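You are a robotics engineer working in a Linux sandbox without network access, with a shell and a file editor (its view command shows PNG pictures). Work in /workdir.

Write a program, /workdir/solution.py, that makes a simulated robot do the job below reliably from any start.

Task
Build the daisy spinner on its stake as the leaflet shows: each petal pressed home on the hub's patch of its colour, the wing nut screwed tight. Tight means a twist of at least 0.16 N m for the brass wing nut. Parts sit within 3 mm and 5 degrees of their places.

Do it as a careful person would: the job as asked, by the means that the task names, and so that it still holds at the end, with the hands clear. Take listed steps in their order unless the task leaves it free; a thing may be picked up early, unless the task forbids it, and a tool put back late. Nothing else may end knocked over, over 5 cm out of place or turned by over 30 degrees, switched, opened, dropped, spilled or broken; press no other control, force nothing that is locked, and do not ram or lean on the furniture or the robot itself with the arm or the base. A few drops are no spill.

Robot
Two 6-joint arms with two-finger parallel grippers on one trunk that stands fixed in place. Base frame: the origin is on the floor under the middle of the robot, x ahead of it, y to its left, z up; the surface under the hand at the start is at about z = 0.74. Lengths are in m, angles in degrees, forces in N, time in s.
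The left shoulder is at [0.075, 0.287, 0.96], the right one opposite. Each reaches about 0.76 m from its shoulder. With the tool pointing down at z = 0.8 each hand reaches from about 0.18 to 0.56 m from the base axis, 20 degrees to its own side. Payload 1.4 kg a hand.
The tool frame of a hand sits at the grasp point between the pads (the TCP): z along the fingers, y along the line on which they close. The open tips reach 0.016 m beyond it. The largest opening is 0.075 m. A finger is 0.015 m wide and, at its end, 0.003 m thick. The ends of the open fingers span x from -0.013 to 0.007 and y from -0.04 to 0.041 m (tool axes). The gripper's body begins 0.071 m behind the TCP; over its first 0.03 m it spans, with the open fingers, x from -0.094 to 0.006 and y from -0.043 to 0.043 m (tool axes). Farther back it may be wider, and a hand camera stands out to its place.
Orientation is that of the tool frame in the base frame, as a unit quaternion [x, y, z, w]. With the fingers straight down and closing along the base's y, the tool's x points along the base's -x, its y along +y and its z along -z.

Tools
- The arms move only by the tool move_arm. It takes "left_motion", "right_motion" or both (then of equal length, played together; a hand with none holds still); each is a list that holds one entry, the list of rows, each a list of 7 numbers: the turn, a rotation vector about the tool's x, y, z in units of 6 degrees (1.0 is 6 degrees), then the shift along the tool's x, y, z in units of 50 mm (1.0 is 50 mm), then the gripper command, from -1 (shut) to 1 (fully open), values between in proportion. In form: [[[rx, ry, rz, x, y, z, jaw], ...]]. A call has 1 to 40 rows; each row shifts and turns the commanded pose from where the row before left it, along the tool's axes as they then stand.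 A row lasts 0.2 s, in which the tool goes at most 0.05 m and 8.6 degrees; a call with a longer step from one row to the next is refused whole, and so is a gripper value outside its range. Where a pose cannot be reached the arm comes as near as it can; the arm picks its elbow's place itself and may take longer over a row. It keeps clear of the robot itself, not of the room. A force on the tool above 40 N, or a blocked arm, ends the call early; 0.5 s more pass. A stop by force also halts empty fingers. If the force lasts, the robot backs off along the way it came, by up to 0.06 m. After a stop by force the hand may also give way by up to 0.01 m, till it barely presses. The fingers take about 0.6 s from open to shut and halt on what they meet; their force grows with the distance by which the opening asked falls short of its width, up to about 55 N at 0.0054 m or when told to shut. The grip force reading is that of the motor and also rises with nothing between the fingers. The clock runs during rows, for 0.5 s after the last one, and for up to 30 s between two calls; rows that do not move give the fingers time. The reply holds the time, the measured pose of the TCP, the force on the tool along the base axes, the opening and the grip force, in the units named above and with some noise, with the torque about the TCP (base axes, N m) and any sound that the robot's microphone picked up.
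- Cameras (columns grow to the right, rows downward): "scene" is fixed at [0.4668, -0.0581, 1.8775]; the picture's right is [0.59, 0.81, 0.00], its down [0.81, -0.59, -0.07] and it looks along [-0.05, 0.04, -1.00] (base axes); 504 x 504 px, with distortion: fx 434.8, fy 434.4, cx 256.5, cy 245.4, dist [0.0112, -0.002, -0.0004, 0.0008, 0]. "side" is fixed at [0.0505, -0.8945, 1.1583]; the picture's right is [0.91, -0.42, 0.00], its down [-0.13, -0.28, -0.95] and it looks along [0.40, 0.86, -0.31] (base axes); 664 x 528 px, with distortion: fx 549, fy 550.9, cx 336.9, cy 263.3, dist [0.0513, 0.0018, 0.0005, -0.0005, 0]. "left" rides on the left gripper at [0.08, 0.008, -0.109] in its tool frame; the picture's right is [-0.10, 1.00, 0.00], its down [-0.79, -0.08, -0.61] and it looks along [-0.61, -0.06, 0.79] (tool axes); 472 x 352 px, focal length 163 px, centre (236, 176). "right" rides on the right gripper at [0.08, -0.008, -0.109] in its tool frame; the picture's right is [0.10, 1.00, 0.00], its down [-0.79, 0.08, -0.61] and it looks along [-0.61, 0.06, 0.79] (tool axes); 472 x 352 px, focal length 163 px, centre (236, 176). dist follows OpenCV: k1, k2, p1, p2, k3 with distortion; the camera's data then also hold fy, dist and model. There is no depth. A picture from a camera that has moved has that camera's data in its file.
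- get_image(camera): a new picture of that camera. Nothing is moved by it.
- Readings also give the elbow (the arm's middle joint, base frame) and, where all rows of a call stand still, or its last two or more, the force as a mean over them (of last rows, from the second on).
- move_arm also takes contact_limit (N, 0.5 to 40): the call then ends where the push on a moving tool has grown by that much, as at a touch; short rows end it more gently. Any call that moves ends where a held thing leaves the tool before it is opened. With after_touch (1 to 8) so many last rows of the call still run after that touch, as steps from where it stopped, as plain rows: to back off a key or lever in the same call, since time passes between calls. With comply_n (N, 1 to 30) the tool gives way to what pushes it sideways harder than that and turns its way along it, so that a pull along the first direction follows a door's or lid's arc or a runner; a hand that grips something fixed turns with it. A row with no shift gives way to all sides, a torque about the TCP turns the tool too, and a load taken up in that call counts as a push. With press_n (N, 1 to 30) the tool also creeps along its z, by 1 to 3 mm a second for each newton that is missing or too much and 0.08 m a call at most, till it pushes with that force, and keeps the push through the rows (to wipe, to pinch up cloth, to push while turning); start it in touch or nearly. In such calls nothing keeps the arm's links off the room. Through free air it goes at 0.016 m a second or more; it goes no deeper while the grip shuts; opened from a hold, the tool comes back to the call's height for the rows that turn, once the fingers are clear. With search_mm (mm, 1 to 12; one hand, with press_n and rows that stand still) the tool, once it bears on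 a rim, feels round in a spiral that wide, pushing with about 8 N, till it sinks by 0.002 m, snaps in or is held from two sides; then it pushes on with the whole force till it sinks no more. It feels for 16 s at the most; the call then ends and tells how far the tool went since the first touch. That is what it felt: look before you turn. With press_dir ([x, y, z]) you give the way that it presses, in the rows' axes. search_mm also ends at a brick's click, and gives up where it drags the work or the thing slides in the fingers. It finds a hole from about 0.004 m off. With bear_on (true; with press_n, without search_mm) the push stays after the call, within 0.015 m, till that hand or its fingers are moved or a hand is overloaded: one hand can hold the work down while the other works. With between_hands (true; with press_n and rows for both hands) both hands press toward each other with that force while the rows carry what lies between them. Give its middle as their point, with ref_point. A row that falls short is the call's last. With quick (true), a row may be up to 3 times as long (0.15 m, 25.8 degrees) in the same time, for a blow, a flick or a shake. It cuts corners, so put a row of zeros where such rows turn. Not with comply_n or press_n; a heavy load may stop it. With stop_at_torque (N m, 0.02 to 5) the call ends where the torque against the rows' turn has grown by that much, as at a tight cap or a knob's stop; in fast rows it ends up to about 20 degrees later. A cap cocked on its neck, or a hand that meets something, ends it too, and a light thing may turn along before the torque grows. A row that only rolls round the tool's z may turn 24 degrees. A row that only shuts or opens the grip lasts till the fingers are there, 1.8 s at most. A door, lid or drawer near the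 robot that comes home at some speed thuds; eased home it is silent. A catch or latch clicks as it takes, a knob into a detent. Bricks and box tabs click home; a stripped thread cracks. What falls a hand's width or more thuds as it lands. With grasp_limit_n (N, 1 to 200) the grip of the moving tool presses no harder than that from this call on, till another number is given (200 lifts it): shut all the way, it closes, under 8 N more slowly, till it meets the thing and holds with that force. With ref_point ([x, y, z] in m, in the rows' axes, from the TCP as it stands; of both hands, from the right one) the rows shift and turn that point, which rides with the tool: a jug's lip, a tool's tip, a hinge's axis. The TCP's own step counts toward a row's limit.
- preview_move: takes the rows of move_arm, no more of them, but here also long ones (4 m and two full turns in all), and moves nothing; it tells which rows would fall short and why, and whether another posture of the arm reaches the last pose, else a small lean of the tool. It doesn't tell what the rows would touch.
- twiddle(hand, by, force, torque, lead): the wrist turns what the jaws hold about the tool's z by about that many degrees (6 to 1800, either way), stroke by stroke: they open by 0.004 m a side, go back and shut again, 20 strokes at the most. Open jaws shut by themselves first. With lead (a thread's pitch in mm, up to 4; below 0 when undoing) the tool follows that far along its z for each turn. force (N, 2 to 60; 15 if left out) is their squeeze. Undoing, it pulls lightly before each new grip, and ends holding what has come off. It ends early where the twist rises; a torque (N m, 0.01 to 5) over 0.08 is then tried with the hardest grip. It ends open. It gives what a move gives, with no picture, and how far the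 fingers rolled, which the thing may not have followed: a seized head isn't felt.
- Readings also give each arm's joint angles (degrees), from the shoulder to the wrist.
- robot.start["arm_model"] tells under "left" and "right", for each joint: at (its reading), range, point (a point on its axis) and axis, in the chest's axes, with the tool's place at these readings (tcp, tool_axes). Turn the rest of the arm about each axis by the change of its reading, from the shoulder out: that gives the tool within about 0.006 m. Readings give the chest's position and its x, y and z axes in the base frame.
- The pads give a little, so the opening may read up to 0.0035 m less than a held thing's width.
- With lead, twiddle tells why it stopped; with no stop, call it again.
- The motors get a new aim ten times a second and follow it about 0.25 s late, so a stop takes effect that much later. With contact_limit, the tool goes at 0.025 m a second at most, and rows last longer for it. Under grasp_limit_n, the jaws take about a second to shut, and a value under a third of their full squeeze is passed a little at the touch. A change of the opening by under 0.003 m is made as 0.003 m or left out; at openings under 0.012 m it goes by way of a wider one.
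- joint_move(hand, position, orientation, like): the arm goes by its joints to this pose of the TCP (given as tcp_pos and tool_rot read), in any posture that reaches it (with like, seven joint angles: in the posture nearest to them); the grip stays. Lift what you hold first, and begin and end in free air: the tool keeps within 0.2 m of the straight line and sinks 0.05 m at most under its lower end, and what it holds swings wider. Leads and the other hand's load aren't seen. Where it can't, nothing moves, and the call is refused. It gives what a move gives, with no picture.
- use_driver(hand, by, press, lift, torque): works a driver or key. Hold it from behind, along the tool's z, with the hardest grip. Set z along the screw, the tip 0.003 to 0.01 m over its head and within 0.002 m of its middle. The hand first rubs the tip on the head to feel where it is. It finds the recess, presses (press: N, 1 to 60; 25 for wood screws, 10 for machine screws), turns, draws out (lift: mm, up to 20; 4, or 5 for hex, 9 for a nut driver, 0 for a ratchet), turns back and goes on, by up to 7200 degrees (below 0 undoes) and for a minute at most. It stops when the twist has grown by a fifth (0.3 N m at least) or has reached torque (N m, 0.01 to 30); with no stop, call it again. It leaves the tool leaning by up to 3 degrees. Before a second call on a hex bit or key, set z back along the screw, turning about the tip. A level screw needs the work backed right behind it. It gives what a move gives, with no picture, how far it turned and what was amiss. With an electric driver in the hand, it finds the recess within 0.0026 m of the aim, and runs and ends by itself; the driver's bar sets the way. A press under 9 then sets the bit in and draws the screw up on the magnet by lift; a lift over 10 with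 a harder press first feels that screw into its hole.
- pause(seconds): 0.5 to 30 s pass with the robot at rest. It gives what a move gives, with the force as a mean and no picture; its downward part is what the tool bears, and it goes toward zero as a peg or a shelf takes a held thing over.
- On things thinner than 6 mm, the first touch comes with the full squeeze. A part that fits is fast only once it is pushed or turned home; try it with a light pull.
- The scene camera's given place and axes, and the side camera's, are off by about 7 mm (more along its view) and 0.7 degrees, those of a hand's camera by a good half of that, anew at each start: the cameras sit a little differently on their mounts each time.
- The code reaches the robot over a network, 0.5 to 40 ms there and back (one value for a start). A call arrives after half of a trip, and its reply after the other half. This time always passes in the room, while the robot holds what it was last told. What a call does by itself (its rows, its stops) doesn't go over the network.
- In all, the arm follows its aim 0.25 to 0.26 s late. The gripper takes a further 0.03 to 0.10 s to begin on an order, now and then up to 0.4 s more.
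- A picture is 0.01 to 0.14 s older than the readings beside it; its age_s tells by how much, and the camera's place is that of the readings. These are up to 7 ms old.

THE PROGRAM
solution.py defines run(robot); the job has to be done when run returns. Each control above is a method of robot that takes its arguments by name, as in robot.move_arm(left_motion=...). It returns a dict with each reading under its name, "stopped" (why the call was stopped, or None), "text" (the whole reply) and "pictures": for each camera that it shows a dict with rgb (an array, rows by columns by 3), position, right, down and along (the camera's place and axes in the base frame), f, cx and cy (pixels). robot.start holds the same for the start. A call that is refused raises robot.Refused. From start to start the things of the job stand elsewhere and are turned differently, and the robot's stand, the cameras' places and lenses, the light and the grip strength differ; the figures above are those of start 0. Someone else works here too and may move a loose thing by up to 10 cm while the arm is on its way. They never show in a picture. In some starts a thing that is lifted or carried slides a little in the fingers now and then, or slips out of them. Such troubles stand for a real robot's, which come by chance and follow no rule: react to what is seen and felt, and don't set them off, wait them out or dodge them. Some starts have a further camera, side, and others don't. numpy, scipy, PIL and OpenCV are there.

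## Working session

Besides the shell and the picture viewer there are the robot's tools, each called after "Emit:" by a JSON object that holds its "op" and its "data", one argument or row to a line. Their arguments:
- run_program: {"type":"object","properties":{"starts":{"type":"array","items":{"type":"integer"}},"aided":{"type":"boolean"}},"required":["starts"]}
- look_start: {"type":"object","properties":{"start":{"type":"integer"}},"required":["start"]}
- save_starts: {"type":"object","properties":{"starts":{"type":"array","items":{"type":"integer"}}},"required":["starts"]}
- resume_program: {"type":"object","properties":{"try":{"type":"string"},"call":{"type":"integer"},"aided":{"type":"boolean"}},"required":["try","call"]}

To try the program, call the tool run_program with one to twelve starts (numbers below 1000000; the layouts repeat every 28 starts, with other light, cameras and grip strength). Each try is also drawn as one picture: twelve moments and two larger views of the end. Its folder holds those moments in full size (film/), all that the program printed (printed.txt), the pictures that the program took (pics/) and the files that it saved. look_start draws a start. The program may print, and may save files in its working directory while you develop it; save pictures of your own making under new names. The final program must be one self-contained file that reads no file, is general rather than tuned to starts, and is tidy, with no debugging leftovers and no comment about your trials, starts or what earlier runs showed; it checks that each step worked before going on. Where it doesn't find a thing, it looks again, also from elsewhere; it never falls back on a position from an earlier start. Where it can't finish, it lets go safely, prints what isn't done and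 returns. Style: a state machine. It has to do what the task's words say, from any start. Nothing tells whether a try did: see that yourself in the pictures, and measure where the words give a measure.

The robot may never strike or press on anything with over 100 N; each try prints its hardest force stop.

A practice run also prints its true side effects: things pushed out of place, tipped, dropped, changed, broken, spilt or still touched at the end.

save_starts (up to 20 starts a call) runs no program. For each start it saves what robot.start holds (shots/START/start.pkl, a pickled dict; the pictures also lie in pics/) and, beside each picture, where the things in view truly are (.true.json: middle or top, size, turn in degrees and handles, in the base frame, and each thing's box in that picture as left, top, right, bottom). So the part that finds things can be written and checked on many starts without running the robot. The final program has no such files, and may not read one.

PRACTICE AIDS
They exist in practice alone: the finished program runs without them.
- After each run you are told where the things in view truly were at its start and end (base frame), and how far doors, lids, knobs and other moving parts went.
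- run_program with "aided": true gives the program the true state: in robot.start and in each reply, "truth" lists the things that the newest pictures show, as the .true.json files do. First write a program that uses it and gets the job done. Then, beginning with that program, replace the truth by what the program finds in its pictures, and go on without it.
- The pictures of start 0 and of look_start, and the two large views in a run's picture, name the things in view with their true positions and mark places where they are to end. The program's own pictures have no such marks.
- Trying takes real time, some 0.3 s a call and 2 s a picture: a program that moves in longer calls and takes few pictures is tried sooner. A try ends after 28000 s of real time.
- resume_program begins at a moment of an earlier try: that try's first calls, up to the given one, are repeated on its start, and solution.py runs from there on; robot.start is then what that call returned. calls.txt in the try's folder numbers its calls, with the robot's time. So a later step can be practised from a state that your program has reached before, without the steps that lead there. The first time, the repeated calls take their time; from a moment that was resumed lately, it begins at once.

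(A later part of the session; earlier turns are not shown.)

```bash
cd /workdir; cat src/j_spinner.py src/k_hands.py
```

```text
# -------------------------------------------------------------- the spinner

ORDER = ('hub', 'yellow', 'orange', 'red', 'purple', 'blue', 'green', 'centre', 'nut')
# Heights over the table: the parts' undersides as they are put on, the axle's shoulder, its end, and the tight nut's foot.
LEVELS = {'hub': 0.036, 'centre': 0.060, 'nut': 0.0837}
SHOULDER, AXLE_END, NUT_HOME = 0.076, 0.089, 0.076
THREAD_PITCH = 0.00125


def mounting(name):
    """A built part's pose in the hub's frame."""
    if name in PATCHES:
        return turn(Z, PATCHES[name] * DEG) @ shift(0.0291, 0, 0.0118)
    return shift(z=LEVELS[name] - LEVELS['hub'])


@functools.lru_cache(2)
def rotor_shape(names):
    shape = Shape()
    for name in names:
        shape.add(SHAPES[name], mounting(name))
    return shape.done(3)


class Spinner:
    """The stake and what has been built on it."""

    def __init__(self, scene):
        self.scene, self.places, self.built = scene, scene.places, []

    @property
    def due(self):
        return next((name for name in ORDER if name not in self.built), None)

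    @property
    def loose(self):
        return [name for name in LOOSE if name not in self.built]

    @property
    def rotor(self):
        return tuple(name for name in self.built if name != 'nut')

    def axle(self, level):
        """The point of the axle at a height, as it was last seen."""
        if not self.built:
            return apply(self.places['stake'], level * Z)
        name = 'centre' if 'centre' in self.built else 'hub'
        return apply(self.places[name], 0.012 * Z) + (level - LEVELS[name] - 0.012) * Z

    def hub_for(self, colour):
        """The hub's pose with a colour's patch over the shaft, where the stake can bear a push."""
        yaw = heading(self.places['stake'][:3, 0]) + (180 - PATCHES[colour]) * DEG
        return pose(rot(Z * yaw), self.axle(LEVELS['hub']))

    def turn_needed(self, colour):
        return wrap(heading(self.hub_for(colour)[:3, 0]) - heading(self.places['hub'][:3, 0]))

    def goals(self, name):
        """The poses in which a part may be built in, each with a cost."""
        if name in PATCHES:
            return [((self.places['hub'] if name == self.due else self.hub_for(name)) @ mounting(name), 0.0)]
        first = self.hub_for(ORDER[1]) @ mounting(name)
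        return [(first @ turn(Z, yaw * DEG), 2.0 * (name == 'hub' and yaw > 0)) for yaw in range(0, 360, 15)]

    def outlook(self, name):
        """The fixed things and the spinner, as they will be when a part is due."""
        places = self.scene.without(*self.loose)
        if name in ('centre', 'nut') and name != self.due:
            places['rotor'] = shift(z=-0.008) @ places['stake']
        elif name != self.due:
            places['hub'] = self.hub_for(name)
        return places

    def put_hub(self, T):
        for name in self.rotor:
            self.places[name] = T @ mounting(name)

    def spin_seen(self, picture, fronts):
        """How far the hub has turned from its last pose, by where its colours show."""
        yaws, scores = np.radians(np.arange(-180, 180, 3)), 0
        turns = np.array([self.places['hub'] @ turn(Z, yaw) for yaw in yaws])
        for colour in PATCHES:
            along = [(x, y, 0.008) for x in (15, 30, 55, 75, 95) for y in (-3, 3)] if colour in self.built else \
                [(x, y, 0.0) for x in (-10, 0, 10) for y in (-5, 5)]
            points = apply(mounting(colour), np.array(along) * (MM, MM, 1))
            points = (points @ turns[:, :3, :3].transpose(0, 2, 1) + turns[:, None, :3, 3]).reshape(-1, 3)
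            shares = sample(picture.share(colour), picture.project(points)[None])[0]
            scores = scores + np.where(picture.shows(points, fronts), shares, 0.3).reshape(len(yaws), -1).mean(1)
        return yaws[np.argmax(ndimage.gaussian_filter1d(scores, 1.5, mode='wrap') - 0.05 * abs(yaws))]

    def track_stake(self, pictures):
        """Fits the cradle to some pictures, and then the stake that lies loose in it."""
        T = self.places['stake']
        T = (search(SHAPES[STAND], [T], pictures[0], 0.015) or [(0, T)])[0][1]
        T = fit(SHAPES[STAND], T, pictures, leeway(1, 2, 6, 4), COARSE)[0]
        cradle = fit(SHAPES['cradle'], T, pictures, leeway(1, 2, 6, 4), FINE, [(SHAPES['stake'], T)])[0]
        score = np.mean([likeness(SHAPES['cradle'], cradle, picture, [(SHAPES['stake'], cradle)])[0] for picture in pictures])
        if score < 0.3:
            raise Setback('the cradle was not seen where it should be')
        self.places['cradle'] = cradle
        self.places['stake'] = fit(SHAPES['stake'], cradle, pictures, leeway(0.3, 0.5, 2, 0.3), (FINE[0], *FINE),
                                   [(SHAPES['cradle'], cradle)])[0]
        return score

    def track(self, pictures, fronts=(), anew=True):
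        """Fits the stake, or what is built on it, to some pictures."""
        if not self.built:
            return self.track_stake(pictures)
        fronts, name, T = list(fronts), 'centre' if 'centre' in self.built else 'hub', self.places['hub']
        if anew:
            shape, T = rotor_shape(self.rotor), T @ turn(Z, self.spin_seen(pictures[0], fronts))
            T = (search(shape, [T], pictures[0], 0.02, fronts) or [(0, T)])[0][1]
            T = fit(shape, frame(Z, T[:3, 0], T[:3, 3]), pictures, leeway(1.5, 5, 8, 3), COARSE[1:], fronts)[0]
        fronts += [(SHAPES[other], T @ mounting(other)) for other in self.rotor if other != name]
        known = leeway(1.5, 3, 3, 2.5) if anew else leeway(1, 2, 2, 1)
        T = fit(SHAPES[name], T @ mounting(name), pictures, known, (FINE[0], *FINE), fronts)[0]
        score = np.mean([likeness(SHAPES[name], T, picture, fronts)[0] for picture in pictures])
        if score < 0.3:
            raise Setback(f'the {name} was not seen where it should be')
        self.put_hub(T @ inv(mounting(name)))
        return score
# ------------------------------------------------------ handling the parts

# How far a held part may be from where it is expected: turns about the tool's axes (degrees), then shifts (mm).
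HOLDS = {'petal': (2, 4, 2, 2, 0.7, 2), 'hub': (2, 3, 3, 1.5, 0.7, 2), 'centre': (2, 3, 3, 1.5, 0.7, 1.5),
         'nut': (2, 4, 4, 1.5, 0.7, 1.2)}
# Places around an aim that are tried in turn, in mm along and across the hand.
TRIES = np.array([(0, 0), (1, 0), (-1, 0), (0, 1), (0, -1), (1.4, 1.4), (-1.4, -1.4), (1.4, -1.4), (-1.4, 1.4),
                  (2.6, 0), (-2.6, 0), (0, 2.6), (0, -2.6)])


def nudged(tool, before, after):
    """A tool's pose that is moved along with a part, but not tilted."""
    change, tips = after @ inv(before), apply(tool, TIP * Z)
    return shift(*apply(change, tips)) @ turn(Z, rotvec(change[:3, :3])[2]) @ shift(*-tips) @ tool


def beside(tool, along, across):
    """A tool's pose shifted level, by some mm along and across the hand."""
    side = unit(tool[:3, 1] * (1, 1, 0))
    return shift(*(along * np.cross(Z, side) + across * side) * MM) @ tool


class Hands(Body):
    """What the working hand does with loose parts."""

    def __init__(self, robot, scene):
        super().__init__(robot, scene)
        self.grip, self.square = None, False

    def sight(self, name, T, pictures):
        """Where a part lies that the hand is coming down on."""
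        shape, fronts, planned = SHAPES[name], self.scene.fronts(name, T), self.scene.places[name]
        reaches = (4, *FINE)
        if len(pictures) == 1:
            T, reaches = (search(shape, [T], pictures[0], 0.015, fronts) or [(0, T)])[0][1], COARSE[2:] + FINE
        known = leeway(4, 5, 8, 3 if name == 'nut' else 6, shift(*shape.middle) @ pose(planned[:3, :3].T))
        T = fit(shape, T, pictures, known, reaches, fronts, shift(z=0.001) @ planned)[0]
        if self.scene.likeness(name, T, pictures)[0] < SEEN or gap(T, planned)[0] > 0.02:
            raise Setback(f'the {name} is not where it was')
        return T

    def approach(self, name, tool, opening):
        """Brings the hand just over a planned pose on a part. Returns where the part is seen, and the pictures."""
        arm, planned = self.arm, self.scene.places[name]
        arm.opening = opening
        self.go(shift(z=HOVER) @ tool)
        pictures = [arm.look()]
        T = self.sight(name, planned, pictures)
        arm.move(shift(z=0.02) @ nudged(tool, planned, T), 0.06)
        pictures.append(arm.look())
        return self.sight(name, T, pictures), pictures

    def take(self, name, grip, stance):
        arm, planned, tool = self.arm, self.scene.places[name], stance @ grip.pose
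        T, pictures = self.approach(name, tool, grip.opening)
        low = grip.on_table or (name == 'nut' and planned[2, 2] < 0.7)
        deeper = 0.004 * low + 0.4 * grip.opening * abs(tool[2, 1])
        for _ in range(3):
            aim = nudged(tool, planned, T)
            arm.move(shift(z=-deeper) @ aim, 0.025, free=False)
            pictures = [pictures[-1], arm.look()]
            T = self.sight(name, T, pictures)
            if gap(nudged(tool, planned, T), aim)[0] < 0.002:
                break
        if np.linalg.norm(apply(arm.pose, TIP * Z) - apply(aim, TIP * Z)) > 0.005:
            raise Setback(f'the fingers did not get down beside the {name}')
        lay = inv(arm.pose) @ T
        off = (apply(lay @ grip.pose, TIP * Z) - TIP * Z) * (1, 0, 1)
        arm.grip(0, grip.force)
        if not 0.6 * grip.width < arm.width < grip.opening - 0.003:
            arm.grip(grip.opening)
            raise Setback(f'the fingers missed the {name}')
        self.part, self.grip, self.held = name, grip, shift(*off) @ inv(grip.pose)
        del self.scene.places[name]
        self.rise()
        guesses = [] if self.fits() else [between(self.held, lay, part) for part in (0.5, 1)]
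        if guesses and name in PATCHES:
            guesses += [self.held @ about(BAR, rot(X * roll * DEG)) for roll in (-38, 38, -90, 90)]
        self.check_hold(arm.look(), guesses)

    def holding(self):
        return self.part is not None and self.arm.width > 1 * MM

    def fits(self):
        """Whether the fingers stand as far apart as they should in this grip."""
        return abs(self.arm.width - self.grip.width) < (1.2 if self.part in PATCHES else 3) * MM

    def held_at(self):
        return self.arm.pose @ self.held

    def carried(self):
        """The held part as something that hides other things."""
        return [(SHAPES[self.part], self.held_at())]

    def check_hold(self, picture, guesses=()):
        """Measures how the part sits in the fingers, and notes whether that is well enough to build it in."""
        if not self.holding():
            raise Setback(f'the {self.part} has slipped out of the fingers')
        shape, tool = SHAPES[self.part], self.arm.pose
        spread = np.array(HOLDS[kind_of(self.part)]) * np.repeat([DEG, MM], 3)

        def option(held, sliding, reaches):
            twisting = 1 if self.fits() else sliding
            known = firmness_in(inv(held) @ shift(z=TIP), spread * (twisting, sliding, twisting, sliding, 1, sliding))
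            T = fit(shape, tool @ held, [picture], known, reaches)[0]
            return likeness(shape, T, picture)[0] - 0.01 * sliding, inv(tool) @ T

        options = [option(self.held, 1, (4, *FINE))]
        if options[0][0] < WELL_SEEN or guesses:
            slid = [about(TIP * Z, rot(Y * pitch * DEG)) @ self.held for pitch in (0, -15, 15, -35, 35)]
            options += [option(held, 4, COARSE + FINE) for held in (*guesses, *slid)]
        score, held = max(options, key=lambda option: option[0])
        if score > 0.3:
            self.held = held
        self.square = score > 0.3 and self.fits()
        return score

    def check_square(self, picture):
        self.check_hold(picture)
        if not self.square:
            raise Setback(f'the {self.part} does not sit right in the fingers')

    def let_go(self, place):
        """Opens the fingers just enough, and takes them up and away from the part."""
        self.scene.places[self.part], self.part = place, None
        self.arm.grip(max(self.grip.release, self.arm.width + 0.006))
        self.rise()

    def set_down(self, drop, rest):
        """Sets the held part down, unless it has slid or something has come to lie at that place."""
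        arm, held = self.arm, self.held
        self.go(shift(z=HOVER) @ drop @ inv(held))
        picture = arm.look()
        self.check_hold(picture)
        if gap(held, self.held)[1] > 8 * DEG:
            return False
        tool = drop @ inv(self.held)
        fingers = apply(tool, hand_clouds(round(self.grip.release / MM))[0])
        points = np.vstack([apply(rest, cloud_of(self.part)), fingers[fingers[:, 2] < TABLE + 0.025]])
        points = np.unique(np.round(points[:, :2] / 0.004), axis=0) * 0.004
        if not self.scene.bare(np.column_stack([points, np.full(len(points), TABLE + 0.002)]), picture, self.carried()):
            return False
        arm.move(shift(z=0.012) @ tool, 0.06)
        arm.move(shift(z=-0.003) @ tool, 0.02, free=False)
        self.let_go(rest)
        return True

    def lay_down(self):
        """Lowers what is still held onto whatever lies under it, and lets go."""
        if self.holding():
            arm = self.arm
            arm.move(shift(z=self.relief().dips(apply(arm.pose, self.load())).max()) @ arm.pose, 0.03, free=False)
            self.let_go(self.held_at())

    def push(self, name, tools, by):
        """Sets the shut fingertips down behind a part and pushes it over the table."""
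        arm, planned = self.arm, self.scene.places[name]
        T = self.approach(name, tools[0], 0.0)[0]
        tips = apply(tools[0], TIP * Z)
        tools = shift(*apply(T @ inv(planned), tips) - tips) @ np.array([*tools, between(*tools[-2:], 1.5), tools[-1]])
        arm.move(shift(z=-0.001) @ tools[0], 0.025, free=False)
        if arm.pose[2, 3] > tools[0][2, 3] + 0.005:
            raise Setback(f'the fingertips did not get down behind the {name}')
        self.scene.places[name] = at_rest(name, by @ planned)
        arm.follow([q for start, end in zip(tools, tools[1:]) for q in arm.line(end, 0.03, start)], free=False)
        self.rise()
```

```bash
cd /workdir; cat src/l_build.py
```

```text
# ---------------------------------------------------- building the spinner

PUSH_RADIUS = 0.035
# The twist read at the wrist, friction included, at which the nut is surely tight.
TIGHT_TWIST = 0.45


class Builder(Hands):
    """What the working hand does at the spinner."""

    def __init__(self, robot, scene, spinner):
        super().__init__(robot, scene)
        self.spinner = spinner
        self.nut_level, self.nut_pitch, self.nut_missed = None, None, 0

    def sight_spinner(self, over, distances):
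        """Measures the spinner and the held part from both sides of a pose over it, at the first distance (mm) in reach."""
        pictures = []
        for side in (-1, 1):
            for across in distances:
                if self.arm.reaches(beside(over, 0, side * across), 3):
                    self.go(beside(over, 0, side * across))
                    pictures.append(self.arm.look())
                    self.check_square(pictures[-1])
                    pictures[-1].blockers.append((SHAPES[self.part], inv(self.arm.mount) @ self.held))
                    break
        if not pictures:
            raise Setback('the spinner cannot be looked at')
        self.spinner.track(pictures)

    # hub, centre and nut

    def over_axle(self, R):
        """Brings the held part over the axle, once both have been measured."""
        over = pose(R, self.spinner.axle(AXLE_END + 0.022)) @ inv(self.held)
        self.sight_spinner(over, SHAPES[self.part].radius / MM + np.array([28, 8]))
        self.go(over)

    def hop(self, R, top, bottom, offset):
        """Aims the held part at the axle from one height and lowers it toward another. Returns the height reached."""
        start = beside(pose(R, self.spinner.axle(top)) @ inv(self.held), *offset)
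        if self.held_at()[2, 3] < self.spinner.axle(top)[2] - 0.002:
            self.arm.move(shift(z=self.spinner.axle(top)[2] - self.held_at()[2, 3]) @ self.arm.pose, 0.03, free=False)
        self.arm.settle(start)
        self.arm.move(shift(z=bottom - top) @ start, 0.02, free=False)
        return self.held_at()[2, 3] - self.spinner.axle(0)[2]

    def thread_on(self, R):
        """Slips the hub or the centre down the axle."""
        self.over_axle(R)
        entry = next((offset for offset in 1.8 * TRIES[:9]
                      if self.hop(R, AXLE_END + 0.005, SHOULDER + 0.001, offset) < AXLE_END - 0.0055), None)
        if entry is None or all(self.hop(R, SHOULDER + 0.004, SHOULDER - 0.012, entry + offset) > SHOULDER - 0.005
                                for offset in TRIES[:9]):
            raise Setback(f'the {self.part} did not go down the axle')
        seat = pose(R, self.spinner.axle(LEVELS[self.part]))
        self.arm.move(beside(shift(z=-0.002) @ seat @ inv(self.held), *entry / 2), 0.03, free=False)
        if self.held_at()[2, 3] > seat[2, 3] + 0.006:
            raise Setback(f'the {self.part} jammed on the axle')
        return seat

    def start_nut(self, R):
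        """Sets the nut on the thread, where it sinks lower than when it stands on the axle's end."""
        self.over_axle(R)
        self.nut_level, self.nut_missed = LEVELS['nut'], 0
        top, bottom = AXLE_END + 0.005, LEVELS['nut'] - 0.004
        on_the_end = self.hop(R, top, bottom, (0, 5.5))
        for offset in TRIES:
            if self.hop(R, top, bottom, offset) < on_the_end - 0.003:
                return pose(R, self.spinner.axle(LEVELS['nut']))
        raise Setback('the nut did not find the thread')

    # petals

    def pushing_strokes(self, arm, by):
        """The fingertips' poses along an arc that turns the hub, from the gap between two patches that lies best."""
        hub, sense, options = self.scene.places['hub'], np.sign(by), []
        out, relief = outward(arm, hub[:3, 3]), Relief(self.scene.without(*self.spinner.built))
        for colour, angle in PATCHES.items():
            pushed = heading(hub[:3, 0]) + angle * DEG
            aslant = pushed + by - out
            reach = (0.0069 if colour in self.spinner.built else 0.0025) + 0.0035 * abs(math.cos(aslant)) + 0.004 * abs(math.sin(aslant))
            first, last = pushed - sense * 30 * DEG, pushed + by - sense * reach / PUSH_RADIUS
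            angles = np.linspace(first, last, 3 + int(abs(last - first) / (6 * DEG)))
            farthest = max(abs(wrap(angle - out - math.pi)) for angle in angles)
            for lean in (22, 32, 42):
                poses = np.array([tool_pose(out, lean * DEG, apply(pose(rot(Z * angle), hub[:3, 3]), (PUSH_RADIUS, 0, 0.015 + lean / 22e3)))
                                  for angle in (*angles, last - sense * 7 * DEG)])
                options.append((effort(arm, relief, poses, (0,)).max() + 2 * farthest + lean / 40, poses))
        return min(options, key=lambda option: option[0])

    def look_at_spinner(self):
        """Looks at the spinner from over the side that faces the arm."""
        point = self.spinner.axle(LEVELS['centre'])
        for lean in (22, 32, 42, 12):
            T = pose(leaning(self.arm, point, lean, 0), point + 0.07 * Z - 0.03 * rot(Z * outward(self.arm, point))[:, 0])
            if self.arm.reaches(T, 4):
                self.go(T)
                return self.spinner.track([self.arm.look()])
        raise Setback(f'the {self.arm.side} arm cannot look at the spinner')

    def turn_hub(self, by):
        arm = self.arm
        cost, poses = self.pushing_strokes(arm, by)
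        if not np.isfinite(cost):
            raise Setback(f'the {arm.side} arm cannot turn the hub')
        self.go(shift(z=0.035) @ poses[0])
        arm.settle(shift(z=0.014) @ poses[0], 1.5 * MM)
        arm.move(poses[0], 0.03, free=False)
        if arm.pose[2, 3] > poses[0][2, 3] + 0.004:
            raise Setback('the fingertips did not get down between the patches')
        arm.follow([arm.solve(T) for T in poses[1:-1]], free=False)
        arm.move(poses[-1], 0.03, free=False)
        self.rise()
        self.spinner.put_hub(self.scene.places['hub'] @ turn(Z, by))
        self.spinner.track([arm.look()])

    def seat(self):
        return self.scene.places['hub'] @ mounting(self.part)

    def sight_seat(self):
        """Measures the held petal and the hub. Returns the petal's pose on its patch."""
        picture = self.arm.look()
        self.check_square(picture)
        self.spinner.track([picture], self.carried(), anew=False)
        return self.seat()

    def seat_petal(self):
        """Brings the held petal's holes down over the pegs of its patch. Returns the pose that it was aimed at."""
        arm = self.arm
        self.sight_spinner(shift(z=HOVER) @ self.seat() @ inv(self.held), (60, 40, 0))
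        seat = self.seat()
        self.go(shift(z=HOVER) @ seat @ inv(self.held))
        for offset in TRIES[:9]:
            for _ in range(3):
                aim = seat @ shift(z=0.012) @ inv(self.held)
                arm.move(aim, 0.04)
                seat = self.sight_seat()
                if gap(aim @ self.held, seat @ shift(z=0.012))[0] < 0.002:
                    break
            over = beside(seat @ shift(z=0.011) @ inv(self.held), *offset)
            arm.settle(over)
            snaps = arm.snaps
            arm.move(shift(z=-0.012) @ over, 0.012, free=False)
            if arm.snaps > snaps or (inv(seat) @ self.held_at())[2, 3] < 0.0045:
                return seat
        raise Setback(f'the {self.part} petal did not go over its pegs')

    def press_petal(self, seat, snaps):
        """Lines the petal up with its patch while it is loose on the pegs, and presses it till it snaps home."""
        arm, held = self.arm, self.held

        def bear(force):
            arm.push([seat @ turn(Y, 2.5 * DEG) @ shift(z=-0.001) @ inv(held)] * 3, -force * Z)

        for _ in range(5):
            bear(1.5)
            askew = twist(inv(self.sight_seat()) @ self.held_at())[2]
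            if arm.snaps > snaps or abs(askew) < 1.2 * DEG:
                break
            seat = seat @ turn(Z, -0.8 * askew)
        for force in (7, 14, 21, 28, 35):
            if arm.snaps == snaps:
                bear(force)
        arm.push([seat @ inv(held)] * 2, -1.5 * Z)

    # the nut on its thread

    def at_nut(self, yaw, pitch):
        """The tool's pose with the pads' middle on the nut's wings."""
        ahead = 0.015 * math.tan(pitch - 25 * DEG) * rot(Z * yaw)[:, 0]
        return tool_pose(yaw, pitch, self.spinner.axle(self.nut_level + 0.004) + ahead)

    def yaw_ranges(self, arm):
        """For each pitch of the hand, the widest range of yaws through which it can turn the nut."""
        yaws = outward(arm, self.spinner.axle(0)) + np.radians(np.arange(-120, 121, 4))
        relief, ranges = Relief(self.scene.without('nut', 'stake', 'centre')), {}
        for pitch in np.radians([14, 20, 26, 32, 38, 44]):
            poses = np.array([self.at_nut(yaw, pitch) for yaw in yaws])
            runs = ndimage.label(arm.reaches(poses, 2.5) & (relief.lack(poses, (0.06,), (FAIR,))[:, 0] < 0))[0]
            if runs.any():
                widest = yaws[runs == np.bincount(runs[runs > 0]).argmax()]
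                ranges[pitch] = widest.min(), widest.max()
        return ranges

    def wings(self):
        return heading(self.scene.places['nut'][:3, 0])

    def see_nut(self, anew=False):
        """Measures the centre and the turn of the nut on top of it."""
        picture, shape = self.arm.look(), SHAPES['nut']
        self.spinner.track([picture], [(shape, self.scene.places['nut'])], anew)
        options = []
        for yaw in (0, 30, -30, 60, -60, 90):
            T = pose(rot(Z * (self.wings() + yaw * DEG)), self.spinner.axle(self.nut_level))
            T = fit(shape, T, [picture], leeway(1, 12, 1.5, 1.5), (5, 4, *FINE))[0]
            options.append((likeness(shape, T, picture)[0], T))
            if options[-1][0] > WELL_SEEN:
                break
        score, T = max(options, key=lambda option: option[0])
        self.nut_missed = self.nut_missed + 1 if score < 0.3 else 0
        if self.nut_missed:
            raise Setback('the nut was not seen on the axle')
        self.scene.places['nut'] = pose(rot(Z * heading(T[:3, 0])), self.spinner.axle(self.nut_level))
        return score

    def around_nut(self, yaw, pitch):
        """Brings the open fingers around the nut."""
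        arm = self.arm
        if self.nut_pitch == pitch:
            now = yaw + wrap(heading(-arm.pose[:3, 0]) - outward(arm, arm.pose[:3, 3])) - wrap(yaw - outward(arm, arm.pose[:3, 3]))
            arm.follow([arm.solve(self.at_nut(step, pitch)) for step in np.linspace(now, yaw, 2 + int(abs(yaw - now) / (8 * DEG)))[1:]])
        else:
            self.leave_nut()
            arm.opening = 0.06
            self.go(shift(z=0.035) @ self.at_nut(yaw, pitch))
            self.see_nut(anew=True)
            arm.move(self.at_nut(yaw, pitch), 0.04)
            self.nut_pitch = pitch
        self.see_nut()

    def leave_nut(self):
        if self.nut_pitch is not None:
            self.nut_pitch = None
            self.arm.grip(0.06)
            self.rise(0.04)

    def twist_nut(self, yaws, pitch, **options):
        """Turns the gripping hand through some yaws, bearing lightly toward the stake's place in its cradle."""
        home = np.clip((self.scene.places['cradle'][:3, 3] - self.spinner.axle(0)) * (1, 1, 0), -0.001, 0.001)
        way = [self.arm.solve(shift(*home - 0.0015 * Z) @ self.at_nut(yaw, pitch)) for yaw in yaws]
        self.arm.follow(way, free=False, **options)

    def release_nut(self, start):
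        """Opens the fingers and notes how far the hand has turned since it gripped. Returns that angle."""
        turned = (start - heading(-self.arm.pose[:3, 0]) + 0.5) % (2 * math.pi) - 0.5
        self.scene.places['nut'] = self.scene.places['nut'] @ turn(Z, -turned)
        self.nut_level = max(NUT_HOME, self.nut_level - THREAD_PITCH * turned / (2 * math.pi))
        self.arm.grip(0.06)
        return turned

    def run_nut(self, pitch, low, high):
        """One clockwise stroke, with the nut held by its body or by its wings' tips. Returns whether it met resistance."""
        def start():
            by_body = high - max(0, (high - self.wings() + 12 * DEG) % math.pi - 24 * DEG)
            by_tips = high - (high - self.wings() + 88 * DEG) % math.pi
            return max(by_body, by_tips - 10 * DEG) if by_body > by_tips - 10 * DEG else by_tips

        self.around_nut(start(), pitch)
        yaw = start()
        if abs(wrap(heading(-self.arm.pose[:3, 0]) - yaw)) > 15 * DEG:
            self.around_nut(yaw, pitch)
        self.arm.settle(self.at_nut(yaw, pitch), 1.5 * MM)
        self.arm.grip(0, 25)
        resisted = False
        try:
            self.twist_nut(np.linspace(yaw, low, 2 + int((yaw - low) / (6 * DEG)))[1:], pitch, stop_at_torque=0.12)
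        except Setback:
            resisted = True
        self.release_nut(yaw)
        return resisted

    def tightening_grips(self):
        """Costs, arms, pitches and yaws for grips that lie aslant on the wings, ahead of them in the sense of the thread."""
        options = []
        for arm in self.arms:
            for pitch, (low, high) in self.yaw_ranges(arm).items():
                for yaw in np.arange(low + 6 * DEG, high + 1e-6, 2 * DEG):
                    ahead = (self.wings() - yaw) % math.pi
                    cost = abs(ahead / DEG - 58) + 0.3 * max(0, 30 - (yaw - low) / DEG) + 0.1 * pitch / DEG + 6 * (arm is not self.arm)
                    if 30 * DEG < ahead < 88 * DEG:
                        options.append((cost, arm, pitch, yaw, low))
        return options

    def tighten_nut(self, pitch, yaw, low):
        """Squeezes the wings and turns on in small steps. Returns the greatest twist that the nut bore."""
        arm, wings = self.arm, self.wings()
        self.around_nut(yaw, pitch)
        yaw = max(low, yaw + np.clip(wrap(2 * (self.wings() - wings)) / 2, -15 * DEG, 4 * DEG))
        arm.settle(self.at_nut(yaw, pitch), 1.5 * MM)
        at_ease = arm.moment[2]
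        arm.grip(0, 30 if (self.wings() - yaw) % math.pi < 66 * DEG else 50)
        twists = [arm.moment[2] - at_ease]
        for step in np.arange(yaw - 3 * DEG, max(low - 2 * DEG, yaw - 37 * DEG), -3 * DEG):
            if twists[-1] > TIGHT_TWIST:
                break
            self.twist_nut([step] * 2, pitch)
            twists.append(arm.moment[2] - at_ease)
        self.release_nut(yaw)
        return max(twists)
```

```bash
cd /workdir; cat src/m_job.py; cat dev/r.py
```

```text
# ------------------------------------------------------- the state machine

SWEEP = ((0.27, 0.1), (0.3, 0.33), (0.5, 0.35), (0.62, 0.12))
MOST_STEPS, MOST_SETBACKS, MOST_HANDLINGS, MOST_STROKES = 600, 15, 35, 45


class Job:
    """Each state is a method that does one step, checks it and returns the next state."""

    def __init__(self, robot):
        self.robot, self.scene = robot, Scene()
        self.spinner = Spinner(self.scene)
        self.hands = Builder(robot, self.scene, self.spinner)
        self.part, self.aside, self.plan = None, False, None
        self.failed, self.waiting, self.moved_aside = [], [], []
        self.setbacks, self.handlings, self.strokes = 0, 0, 0
        self.tight, self.just_searched = False, False

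    def run(self):
        state = self.wake
        for _ in range(MOST_STEPS):
            state = self.step(state)
            if state is None:
                break
        for state in (self.hands.leave_nut, self.put_away, self.put_away, self.hands.lay_down, self.hands.park):
            self.step(state)
        self.report()

    def step(self, state):
        try:
            return state()
        except (Setback, self.robot.Refused, ValueError, LookupError, cv2.error) as trouble:
            print(f'{state.__name__}: {trouble}')
            self.setbacks += 1
            return self.recover if self.setbacks <= MOST_SETBACKS else None

    # getting ready

    def wake(self):
        for arm in self.hands.arms:
            arm.find_mount()
            self.hands.stow(arm)
        return self.find_stake

    def find_stake(self):
        self.hands.park()
        picture = self.hands.overview()
        self.scene.find_stand([picture])
        for pictures in self.sweep(lambda: 'stake' in self.scene.places):
            self.scene.find_stand(pictures)
        if 'stake' not in self.scene.places:
            raise Setback('the stake was not found')
        self.scene.survey(LOOSE, [picture])
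        self.scene.find_table(picture)
        return self.calibrate

    def calibrate(self):
        for arm in self.hands.arms:
            if arm.table_colour is None:
                self.hands.use(arm)
                self.hands.calibrate()
        return self.search if self.missing() else self.choose

    def sweep(self, enough):
        """Views of one part of the table after the other with the hands' cameras, till there have been enough."""
        for arm in self.hands.arms:
            for x, y in SWEEP:
                if not enough():
                    self.hands.use(arm)
                    yield self.hands.views(ring(0.05, 0, 6) + (x, y * SIDES[arm.side], TABLE), (0.26, 0.32), 2)

    def missing(self):
        return [name for name in self.spinner.loose if name not in self.scene.places]

    def search(self):
        """Looks for missing things from above, and then with each hand's camera."""
        self.hands.park()
        self.scene.places.pop('something', None)
        picture = self.hands.overview()
        self.scene.survey(self.spinner.loose, [picture])
        self.just_searched = True
        for pictures in self.sweep(lambda: not self.missing()):
            self.scene.survey(self.missing(), pictures)
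        self.scene.find_table(picture)
        if self.spinner.due in self.missing():
            raise Setback(f'the {self.spinner.due} was not found')
        return self.choose

    # deciding

    def choose(self):
        due = self.spinner.due
        if due is None:
            return None if self.tight else self.run_nut
        if due not in self.scene.places:
            return self.search
        if due in PATCHES and abs(self.spinner.turn_needed(due)) > 8 * DEG:
            return self.turn_hub
        self.part, self.aside, self.waiting = due, False, []
        if due == 'hub':
            for name in sorted((name for name in ORDER[1:] if name in self.scene.places), key=self.distance):
                if self.moved_aside.count(name) < 3 and self.under_rotor(name):
                    self.part, self.aside = name, True
                    break
        return self.study

    def middle(self, name):
        return apply(self.scene.places[name], SHAPES[name].middle)

    def distance(self, name):
        """How far a part is from the nearer arm."""
        return min(arm.distance(self.middle(name)) for arm in self.hands.arms)

    def under_rotor(self, name):
        """Whether a part could no longer be picked up once the parts before it are built in."""
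        T, places = self.scene.places[name], self.scene.without(*ORDER)
        if np.linalg.norm(self.middle(name) - self.spinner.axle(0)) > 0.28:
            return False
        rotor = {'hub': self.spinner.hub_for(name)} if name == ORDER[1] else {'rotor': places['stake']}
        if Relief(rotor).depths(T[None], cloud_of(name), ((4, -10),))[0, 0] > 0:
            return True
        return not Route(name, self.hands.arms, {**places, **rotor}).can_take(T)

    def route(self, *without):
        fence = self.scene.off_table.copy()
        for name in self.waiting:
            if name in self.scene.places:
                fence |= np.linalg.norm(CELL_PLACES - self.middle(name)[:2], axis=2) < 0.1
        return Route(self.part, self.hands.arms, self.scene.without(self.part, *without), fence,
                     self.spinner.goals(self.part), self.spinner.outlook(self.part), self.failed)

    def study(self):
        """Looks closely at the chosen part and at what lies around it."""
        name, hands, T = self.part, self.hands, self.scene.places[self.part]
        middle = self.middle(name)
        hands.use(min(hands.arms, key=lambda arm: arm.distance(middle) - 0.07 * (arm is hands.arm)))
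        pictures = hands.views(apply(T, cloud_of(name)[::len(cloud_of(name)) // 12]), (0.19, 0.23, 0.28), 2, [name])
        self.scene.update(name, pictures, thorough=True)
        if name not in self.scene.places:
            return self.search
        if np.linalg.norm(self.middle(name) - middle) > 0.04:
            return self.choose
        near = {other: self.scene.places[other] for other in self.scene.near(name, middle, 0.14) if other in self.spinner.loose}
        self.scene.survey(near, pictures)
        if not self.just_searched and any(other not in self.scene.places for other in near):
            return self.search
        self.scene.places.update({**near, **self.scene.places})
        self.just_searched = False
        return self.decide

    def best_step(self, *without):
        """The cost, the state and the plan of the best way to take the part or to push it, were some things not there."""
        T, route = self.scene.places[self.part], self.route(*without)
        cost, *plan = route.best_take(T, self.aside)
        if cost > 3 * REGRIP:
            pushing, arm, tools, by = route.best_push(T)
            if np.isfinite(pushing):
                pushing += REGRIP + min(route.best_take(at_rest(self.part, by @ T), self.aside)[0], 15 * REGRIP)
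                if pushing < cost:
                    return pushing, self.push, (arm, tools, by)
        return cost, self.take, plan

    def decide(self):
        """Plans to take or push the part, or first to clear away another that hinders this."""
        name = self.part
        self.handlings += 1
        if self.handlings > MOST_HANDLINGS:
            print(f'the {self.spinner.due} could not be brought to the spinner')
            return None
        near = [other for other in self.scene.near(name, self.middle(name), 0.14) if other in ORDER and other in self.spinner.loose
                and other not in self.waiting and self.moved_aside.count(other) < 5]
        near.sort(key=lambda other: np.linalg.norm(self.middle(other) - self.middle(name)))
        hindrance = next((other for other in near if covers(other, name, self.scene.places)), None)
        if hindrance is None:
            cost, state, self.plan = self.best_step()
            if cost > 4.5 * REGRIP and near and self.best_step(*near)[0] < cost - 2.5 * REGRIP:
                hindrance = next((other for other in near[:3] if self.best_step(other)[0] < cost - 2.5 * REGRIP), near[0])
            elif np.isfinite(cost):
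                return state
            else:
                raise Setback(f'there is no way to get hold of the {name}')
        self.waiting.append(name)
        self.part, self.aside = hindrance, True
        return self.study

    # moving parts

    def push(self):
        arm, tools, by = self.plan
        self.failed.append((arm, tools[0]))
        self.hands.use(arm)
        self.hands.push(self.part, tools, by)
        return self.study

    def take(self):
        arm, grip, stance = self.plan
        self.failed.append((arm, stance @ grip.pose))
        self.hands.use(arm)
        self.hands.take(self.part, grip, stance)
        self.failed.pop()
        return self.carry

    def carry(self):
        """Goes on to build the held part in, or sets it down where it can be taken better."""
        hands, route = self.hands, self.route()
        grip = replace(hands.grip, pose=inv(hands.held), width=max(hands.grip.width, hands.arm.width))
        try:
            drop, rest = route.best_put(hands.arm, grip, self.aside or not hands.square)
        except Setback:
            grip, hands.held = hands.grip, inv(hands.grip.pose)
            drop, rest = route.best_put(hands.arm, grip, True)
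        self.failed.append((hands.arm, drop @ grip.pose))
        if rest is None:
            self.plan = drop[:3, :3]
            return self.build_petal if self.part in PATCHES else self.build_on_axle
        done = hands.set_down(drop, rest)
        self.failed.pop()
        if not done:
            return self.carry
        self.moved_aside.append(self.part)
        return self.search if 'something' in self.scene.places else self.choose

    # building

    def built(self, seat):
        self.spinner.built.append(self.part)
        self.setbacks, self.handlings, self.failed = 0, 0, []
        print(f'the {self.part} is on')
        self.hands.let_go(seat)

    def build_on_axle(self):
        hands = self.hands
        self.built(hands.start_nut(self.plan) if self.part == 'nut' else hands.thread_on(self.plan))
        if self.part != 'nut':
            self.spinner.track([hands.arm.look()])
        return self.choose

    def turn_hub(self):
        hands, by = self.hands, self.spinner.turn_needed(self.spinner.due)
        hands.use(min(hands.arms, key=lambda arm: hands.pushing_strokes(arm, np.clip(by, -1.7, 1.7))[0] + 2 * (arm is not hands.arm)))
        hands.arm.opening = 0.0
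        hands.look_at_spinner()
        by = self.spinner.turn_needed(self.spinner.due)
        if abs(by) > 8 * DEG:
            hands.turn_hub(np.clip(by, -1.7, 1.7))
        return self.choose

    def build_petal(self):
        hands, snaps = self.hands, self.hands.arm.snaps
        try:
            hands.press_petal(hands.seat_petal(), snaps)
        finally:
            if hands.arm.snaps > snaps:
                self.built(hands.seat())
        if hands.part is not None:
            raise Setback(f'the {self.part} petal did not snap home')
        self.spinner.track([hands.arm.look()])
        return self.choose

    def run_nut(self):
        hands = self.hands
        if hands.nut_pitch is None:
            _, arm, *self.plan = max(((min(high - low, 195 * DEG) - 0.5 * pitch, arm, pitch, low, high) for arm in hands.arms
                                      for pitch, (low, high) in hands.yaw_ranges(arm).items()), key=lambda option: option[0])
            hands.use(arm)
        self.strokes += 1
        if self.strokes > MOST_STROKES:
            print('the nut does not come home')
            return None
        return self.tighten if hands.run_nut(*self.plan) else self.run_nut

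    def tighten(self):
        hands = self.hands
        hands.see_nut()
        options = hands.tightening_grips()
        if options:
            _, arm, pitch, yaw, low = min(options, key=lambda option: option[0])
            if arm is not hands.arm:
                hands.leave_nut()
                hands.use(arm)
            self.tight = hands.tighten_nut(pitch, yaw, low) > TIGHT_TWIST
        hands.leave_nut()
        return self.choose

    # troubles, and the end

    def recover(self):
        """Gets the hand free and goes on from what is known."""
        hands = self.hands
        if 'stake' not in self.scene.places:
            return self.find_stake
        if hands.arm is not None:
            hands.leave_nut()
            if hands.part is not None and not hands.holding():
                hands.part = None
            if hands.part is None and hands.arm.opening == 0 and hands.arm.width > 0.004:
                hands.arm.grip(hands.arm.width + 0.008)
            hands.get_clear()
        if hands.part is not None:
            self.aside = True
            return self.carry
        if hands.nut_missed >= 3 and 'nut' in self.spinner.built:
            self.spinner.built.remove('nut')
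            del self.scene.places['nut']
        return self.calibrate

    def put_away(self):
        """Sets down what is still held at the end."""
        if self.hands.holding():
            self.aside = True
            self.hands.get_clear()
            self.carry()

    def report(self):
        missing = [name for name in ORDER if name not in self.spinner.built]
        if missing:
            print('not done: not built in are', ', '.join(missing))
        elif not self.tight:
            print('not done: the wing nut is not tight')
        else:
            print('the daisy spinner is built')


def run(robot):
    Job(robot).run()
"""dev run harness: log.txt with details, checkpoints ck/<call>.pkl at each state; RESUME=(run,call) goes on from one"""
exec(open('/workdir/dev/d.py').read())
import io, resource, traceback
LOG=open('log.txt','w',buffering=1) if START is not None else sys.stdout
def log(*a): print(*a,file=LOG)
def fmt(v):
    if isinstance(v,np.ndarray) and v.shape==(4,4): return str(ypr(v).round(1))
    if isinstance(v,(float,np.floating)): return '%.4g'%v
    if isinstance(v,(tuple,list)): return '('+','.join(fmt(x) for x in v[:4])+')'
    if isinstance(v,(str,bool,int,type(None),np.bool_)): return str(v)
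    if isinstance(v,Arm): return v.side
    if isinstance(v,Grip): return 'G(p%.0f %s o%.0f)'%(math.asin(np.clip(v.pose[0,2],-1,1))/DEG,(apply(v.pose,TIP*Z)*1000).round(),v.opening*1000)
    return '.'
R={}
def trace(cls,name,extra=None):
    if START is None: return
    f=getattr(cls,name)
    def g(self,*a,**k):
        pre=extra(self,a,None) if extra else None
        r=f(self,*a,**k); log('   [%d] %s %s -> %s %s'%(R['r'].n,name,' '.join(fmt(x) for x in a if fmt(x).strip('(.,)')),fmt(r),extra(self,a,pre) if extra else '')); return r
    setattr(cls,name,g)
def _held(s,a,pre): return s.held if pre is None else 'chg %s plan %s w%.1f'%(tw(inv(pre)@s.held).round(1),tw(s.grip.pose@s.held).round(1),s.arm.width*1000)
trace(Hands,'check_hold',_held)
trace(Spinner,'track',lambda s,a,pre:'' if pre is None else fmt(s.places['hub' if s.built else 'stake']))
trace(Scene,'update',lambda s,a,pre:'' if pre is None else fmt(s.places.get(a[0])))
trace(Builder,'sight_seat',lambda s,a,pre:'' if pre is None else 'rel %s'%tw(inv(s.scene.places['hub']@mounting(s.part))@s.held_at()).round(1))
trace(Scene,'bare'); trace(Hands,'sight'); trace(Builder,'hop'); trace(Builder,'release_nut'); trace(Builder,'tighten_nut'); trace(Builder,'see_nut',lambda s,a,pre:'' if pre is None else fmt(s.scene.places['nut']))
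trace(Route,'best_take'); trace(Route,'best_push'); trace(Route,'best_put'); trace(Arm,'find_mount')
trace(Arm,'grip',lambda s,a,pre:'' if pre is None else 'w%.1f'%(s.width*1000))
def _mv(s,a,pre): return '' if pre is None else 'miss %s F%s'%(((apply(s.pose,TIP*Z)-apply(a[0],TIP*Z))*1000).round(1),s.force.round())
_move=Arm.move
def move(s,T,pace=0.1,free=True):
    _move(s,T,pace,free)
    if not free: log('   [%d] down %s'%(R['r'].n,_mv(s,[T],1)))
Arm.move=move
_settle=Arm.settle
def settle(s,T,*a):
    n=R['r'].n; _settle(s,T,*a); log('   [%d] settle x%d %s'%(R['r'].n,R['r'].n-n,_mv(s,[T],1)))
Arm.settle=settle
_look=Arm.look
def look(s):
    p=_look(s); os.makedirs('ck',exist_ok=True); open('ck/pics.txt','a').write('%d %.5f %s\n'%(R['r'].n,s.width,' '.join('%.6f'%v for v in p.pose.ravel()))); return p
Arm.look=look
exec(open('/workdir/dev/pic.py').read())
class Spy2(Spy):
    def __getattr__(s,name):
        def f(**k):
            r=getattr(s.r,name)(**k); s.n+=1; s.last=r; s.t=r.get('time_s',s.__dict__.get('t',0))
            s.truth.update({t['name']:t for t in r.get('truth',[])})
            if r.get('stopped') or 'heard' in r['text']: log('   ! [%d]'%s.n,r.get('stopped'),r.get('heard'),[l for l in r['text'].split('\n') if 'heard' in l])
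            return r
        return f
class Pk(pickle.Pickler):
    def persistent_id(s,o):
        if isinstance(o,Spy): return 'robot'
        if isinstance(o,type) and globals().get(o.__name__) is o and o.__module__ not in ('builtins','numpy'): return o.__name__
class Un(pickle.Unpickler):
    def persistent_load(s,i): return R.get('r') if i=='robot' else globals()[i]
def load_ck(run,call): return Un(open(f'/workdir/runs/{run}/ck/{call}.pkl','rb')).load()
_step=Job.step; SEQ=[]; STOP=None
def step(job,state):
    r=R['r']; os.makedirs('ck',exist_ok=True); job.hands.arms and [setattr(a,'reply',{k:v for k,v in a.reply.items() if k!='pictures'}) for a in job.hands.arms]
    if not os.path.exists(f'ck/{r.n}.pkl'): Pk(open(f'ck/{r.n}.pkl','wb')).dump((job,state.__name__))
    log('== %d t%.0f cpu%.0f %s %s%s %s'%(r.n,r.__dict__.get('t',0),time.process_time(),state.__name__,job.part,' aside'*job.aside,job.hands.arm and job.hands.arm.side))
    if STOP and STOP(job,state): return None
    def guarded():
        try: return state()
        except (ValueError,LookupError,cv2.error) as e:
            if isinstance(e,job.robot.Refused): raise
            raise RuntimeError('BUG') from e
    guarded.__name__=state.__name__
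    return _step(job,guarded)
Job.step=step
_print=print
def print(*a,**k):
    if 'file' not in k: _print('[%d]'%R['r'].n if 'r' in R else '',*a,file=LOG)
    R['np']=R.get('np',0)+('file' not in k and not str(a[0]).endswith(' is on'))
    if 'file' in k or not str(a[0]).endswith(' is on') and (R['np']<8 or str(a[0]).startswith(('not done','the daisy'))): _print(*(['[%d]'%R['r'].n] if 'r' in R and 'file' not in k else []),*a,**k)
def summary(robot):
    if not robot.truth or STOP: return
    robot.get_image(camera='scene'); t=robot.truth; h=t['spinner hub']; out=[]
    for c in ORDER[1:7]:
        p=t[c+' petal']; d=rot(-Z*(h['yaw']+PATCHES[c])*DEG)@(np.array(p['centre'])-h['centre'])*1000
        out.append('%s %.0f/%.0f/%.0f/%d'%(c[0],d[0]-78,d[1],d[2]-7,(p['yaw']-h['yaw']+180)%360-180))
    s=' '.join(out)+' nutz %.0f'%((t['brass wing nut']['centre'][2]-0.83)*1000); log('SUM',s); _print(s)
if START is None: print=_print
_built=Job.built
def built(job,seat):
    _built(job,seat)
    if job.part in PATCHES and START is not None:
        p=job.hands.arm.look(); H=job.scene.places['hub']; B=[(SHAPES[n],H@mounting(n)) for n in job.spinner.built if n!='hub']
        H=fit(SHAPES['hub'],H,[p],leeway(1.5,3,3,2.5),(4,*FINE),B)[0]; T=fit(SHAPES[job.part],H@mounting(job.part),[p],leeway(3,4,0.6,0.6),(4,*FINE))[0]
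        log('   SEAT',job.part,tw(inv(H@mounting(job.part))@T).round(1))
Job.built=built
RESUME=None
def run(robot):
    R['r']=robot=Spy2(robot)
    try:
        if RESUME is None: Job(robot).run()
        else:
            robot.n=RESUME[1]; job,name=load_ck(*RESUME); job.wake=getattr(job,name); job.run()
    except Exception:
        traceback.print_exc(); traceback.print_exc(file=LOG)
    try: summary(robot)
    except Exception as e: _print('no summary',repr(e))
    _print('cpu %.0f mem %d'%(time.process_time(),resource.getrusage(resource.RUSAGE_SELF).ru_maxrss/1024))
```

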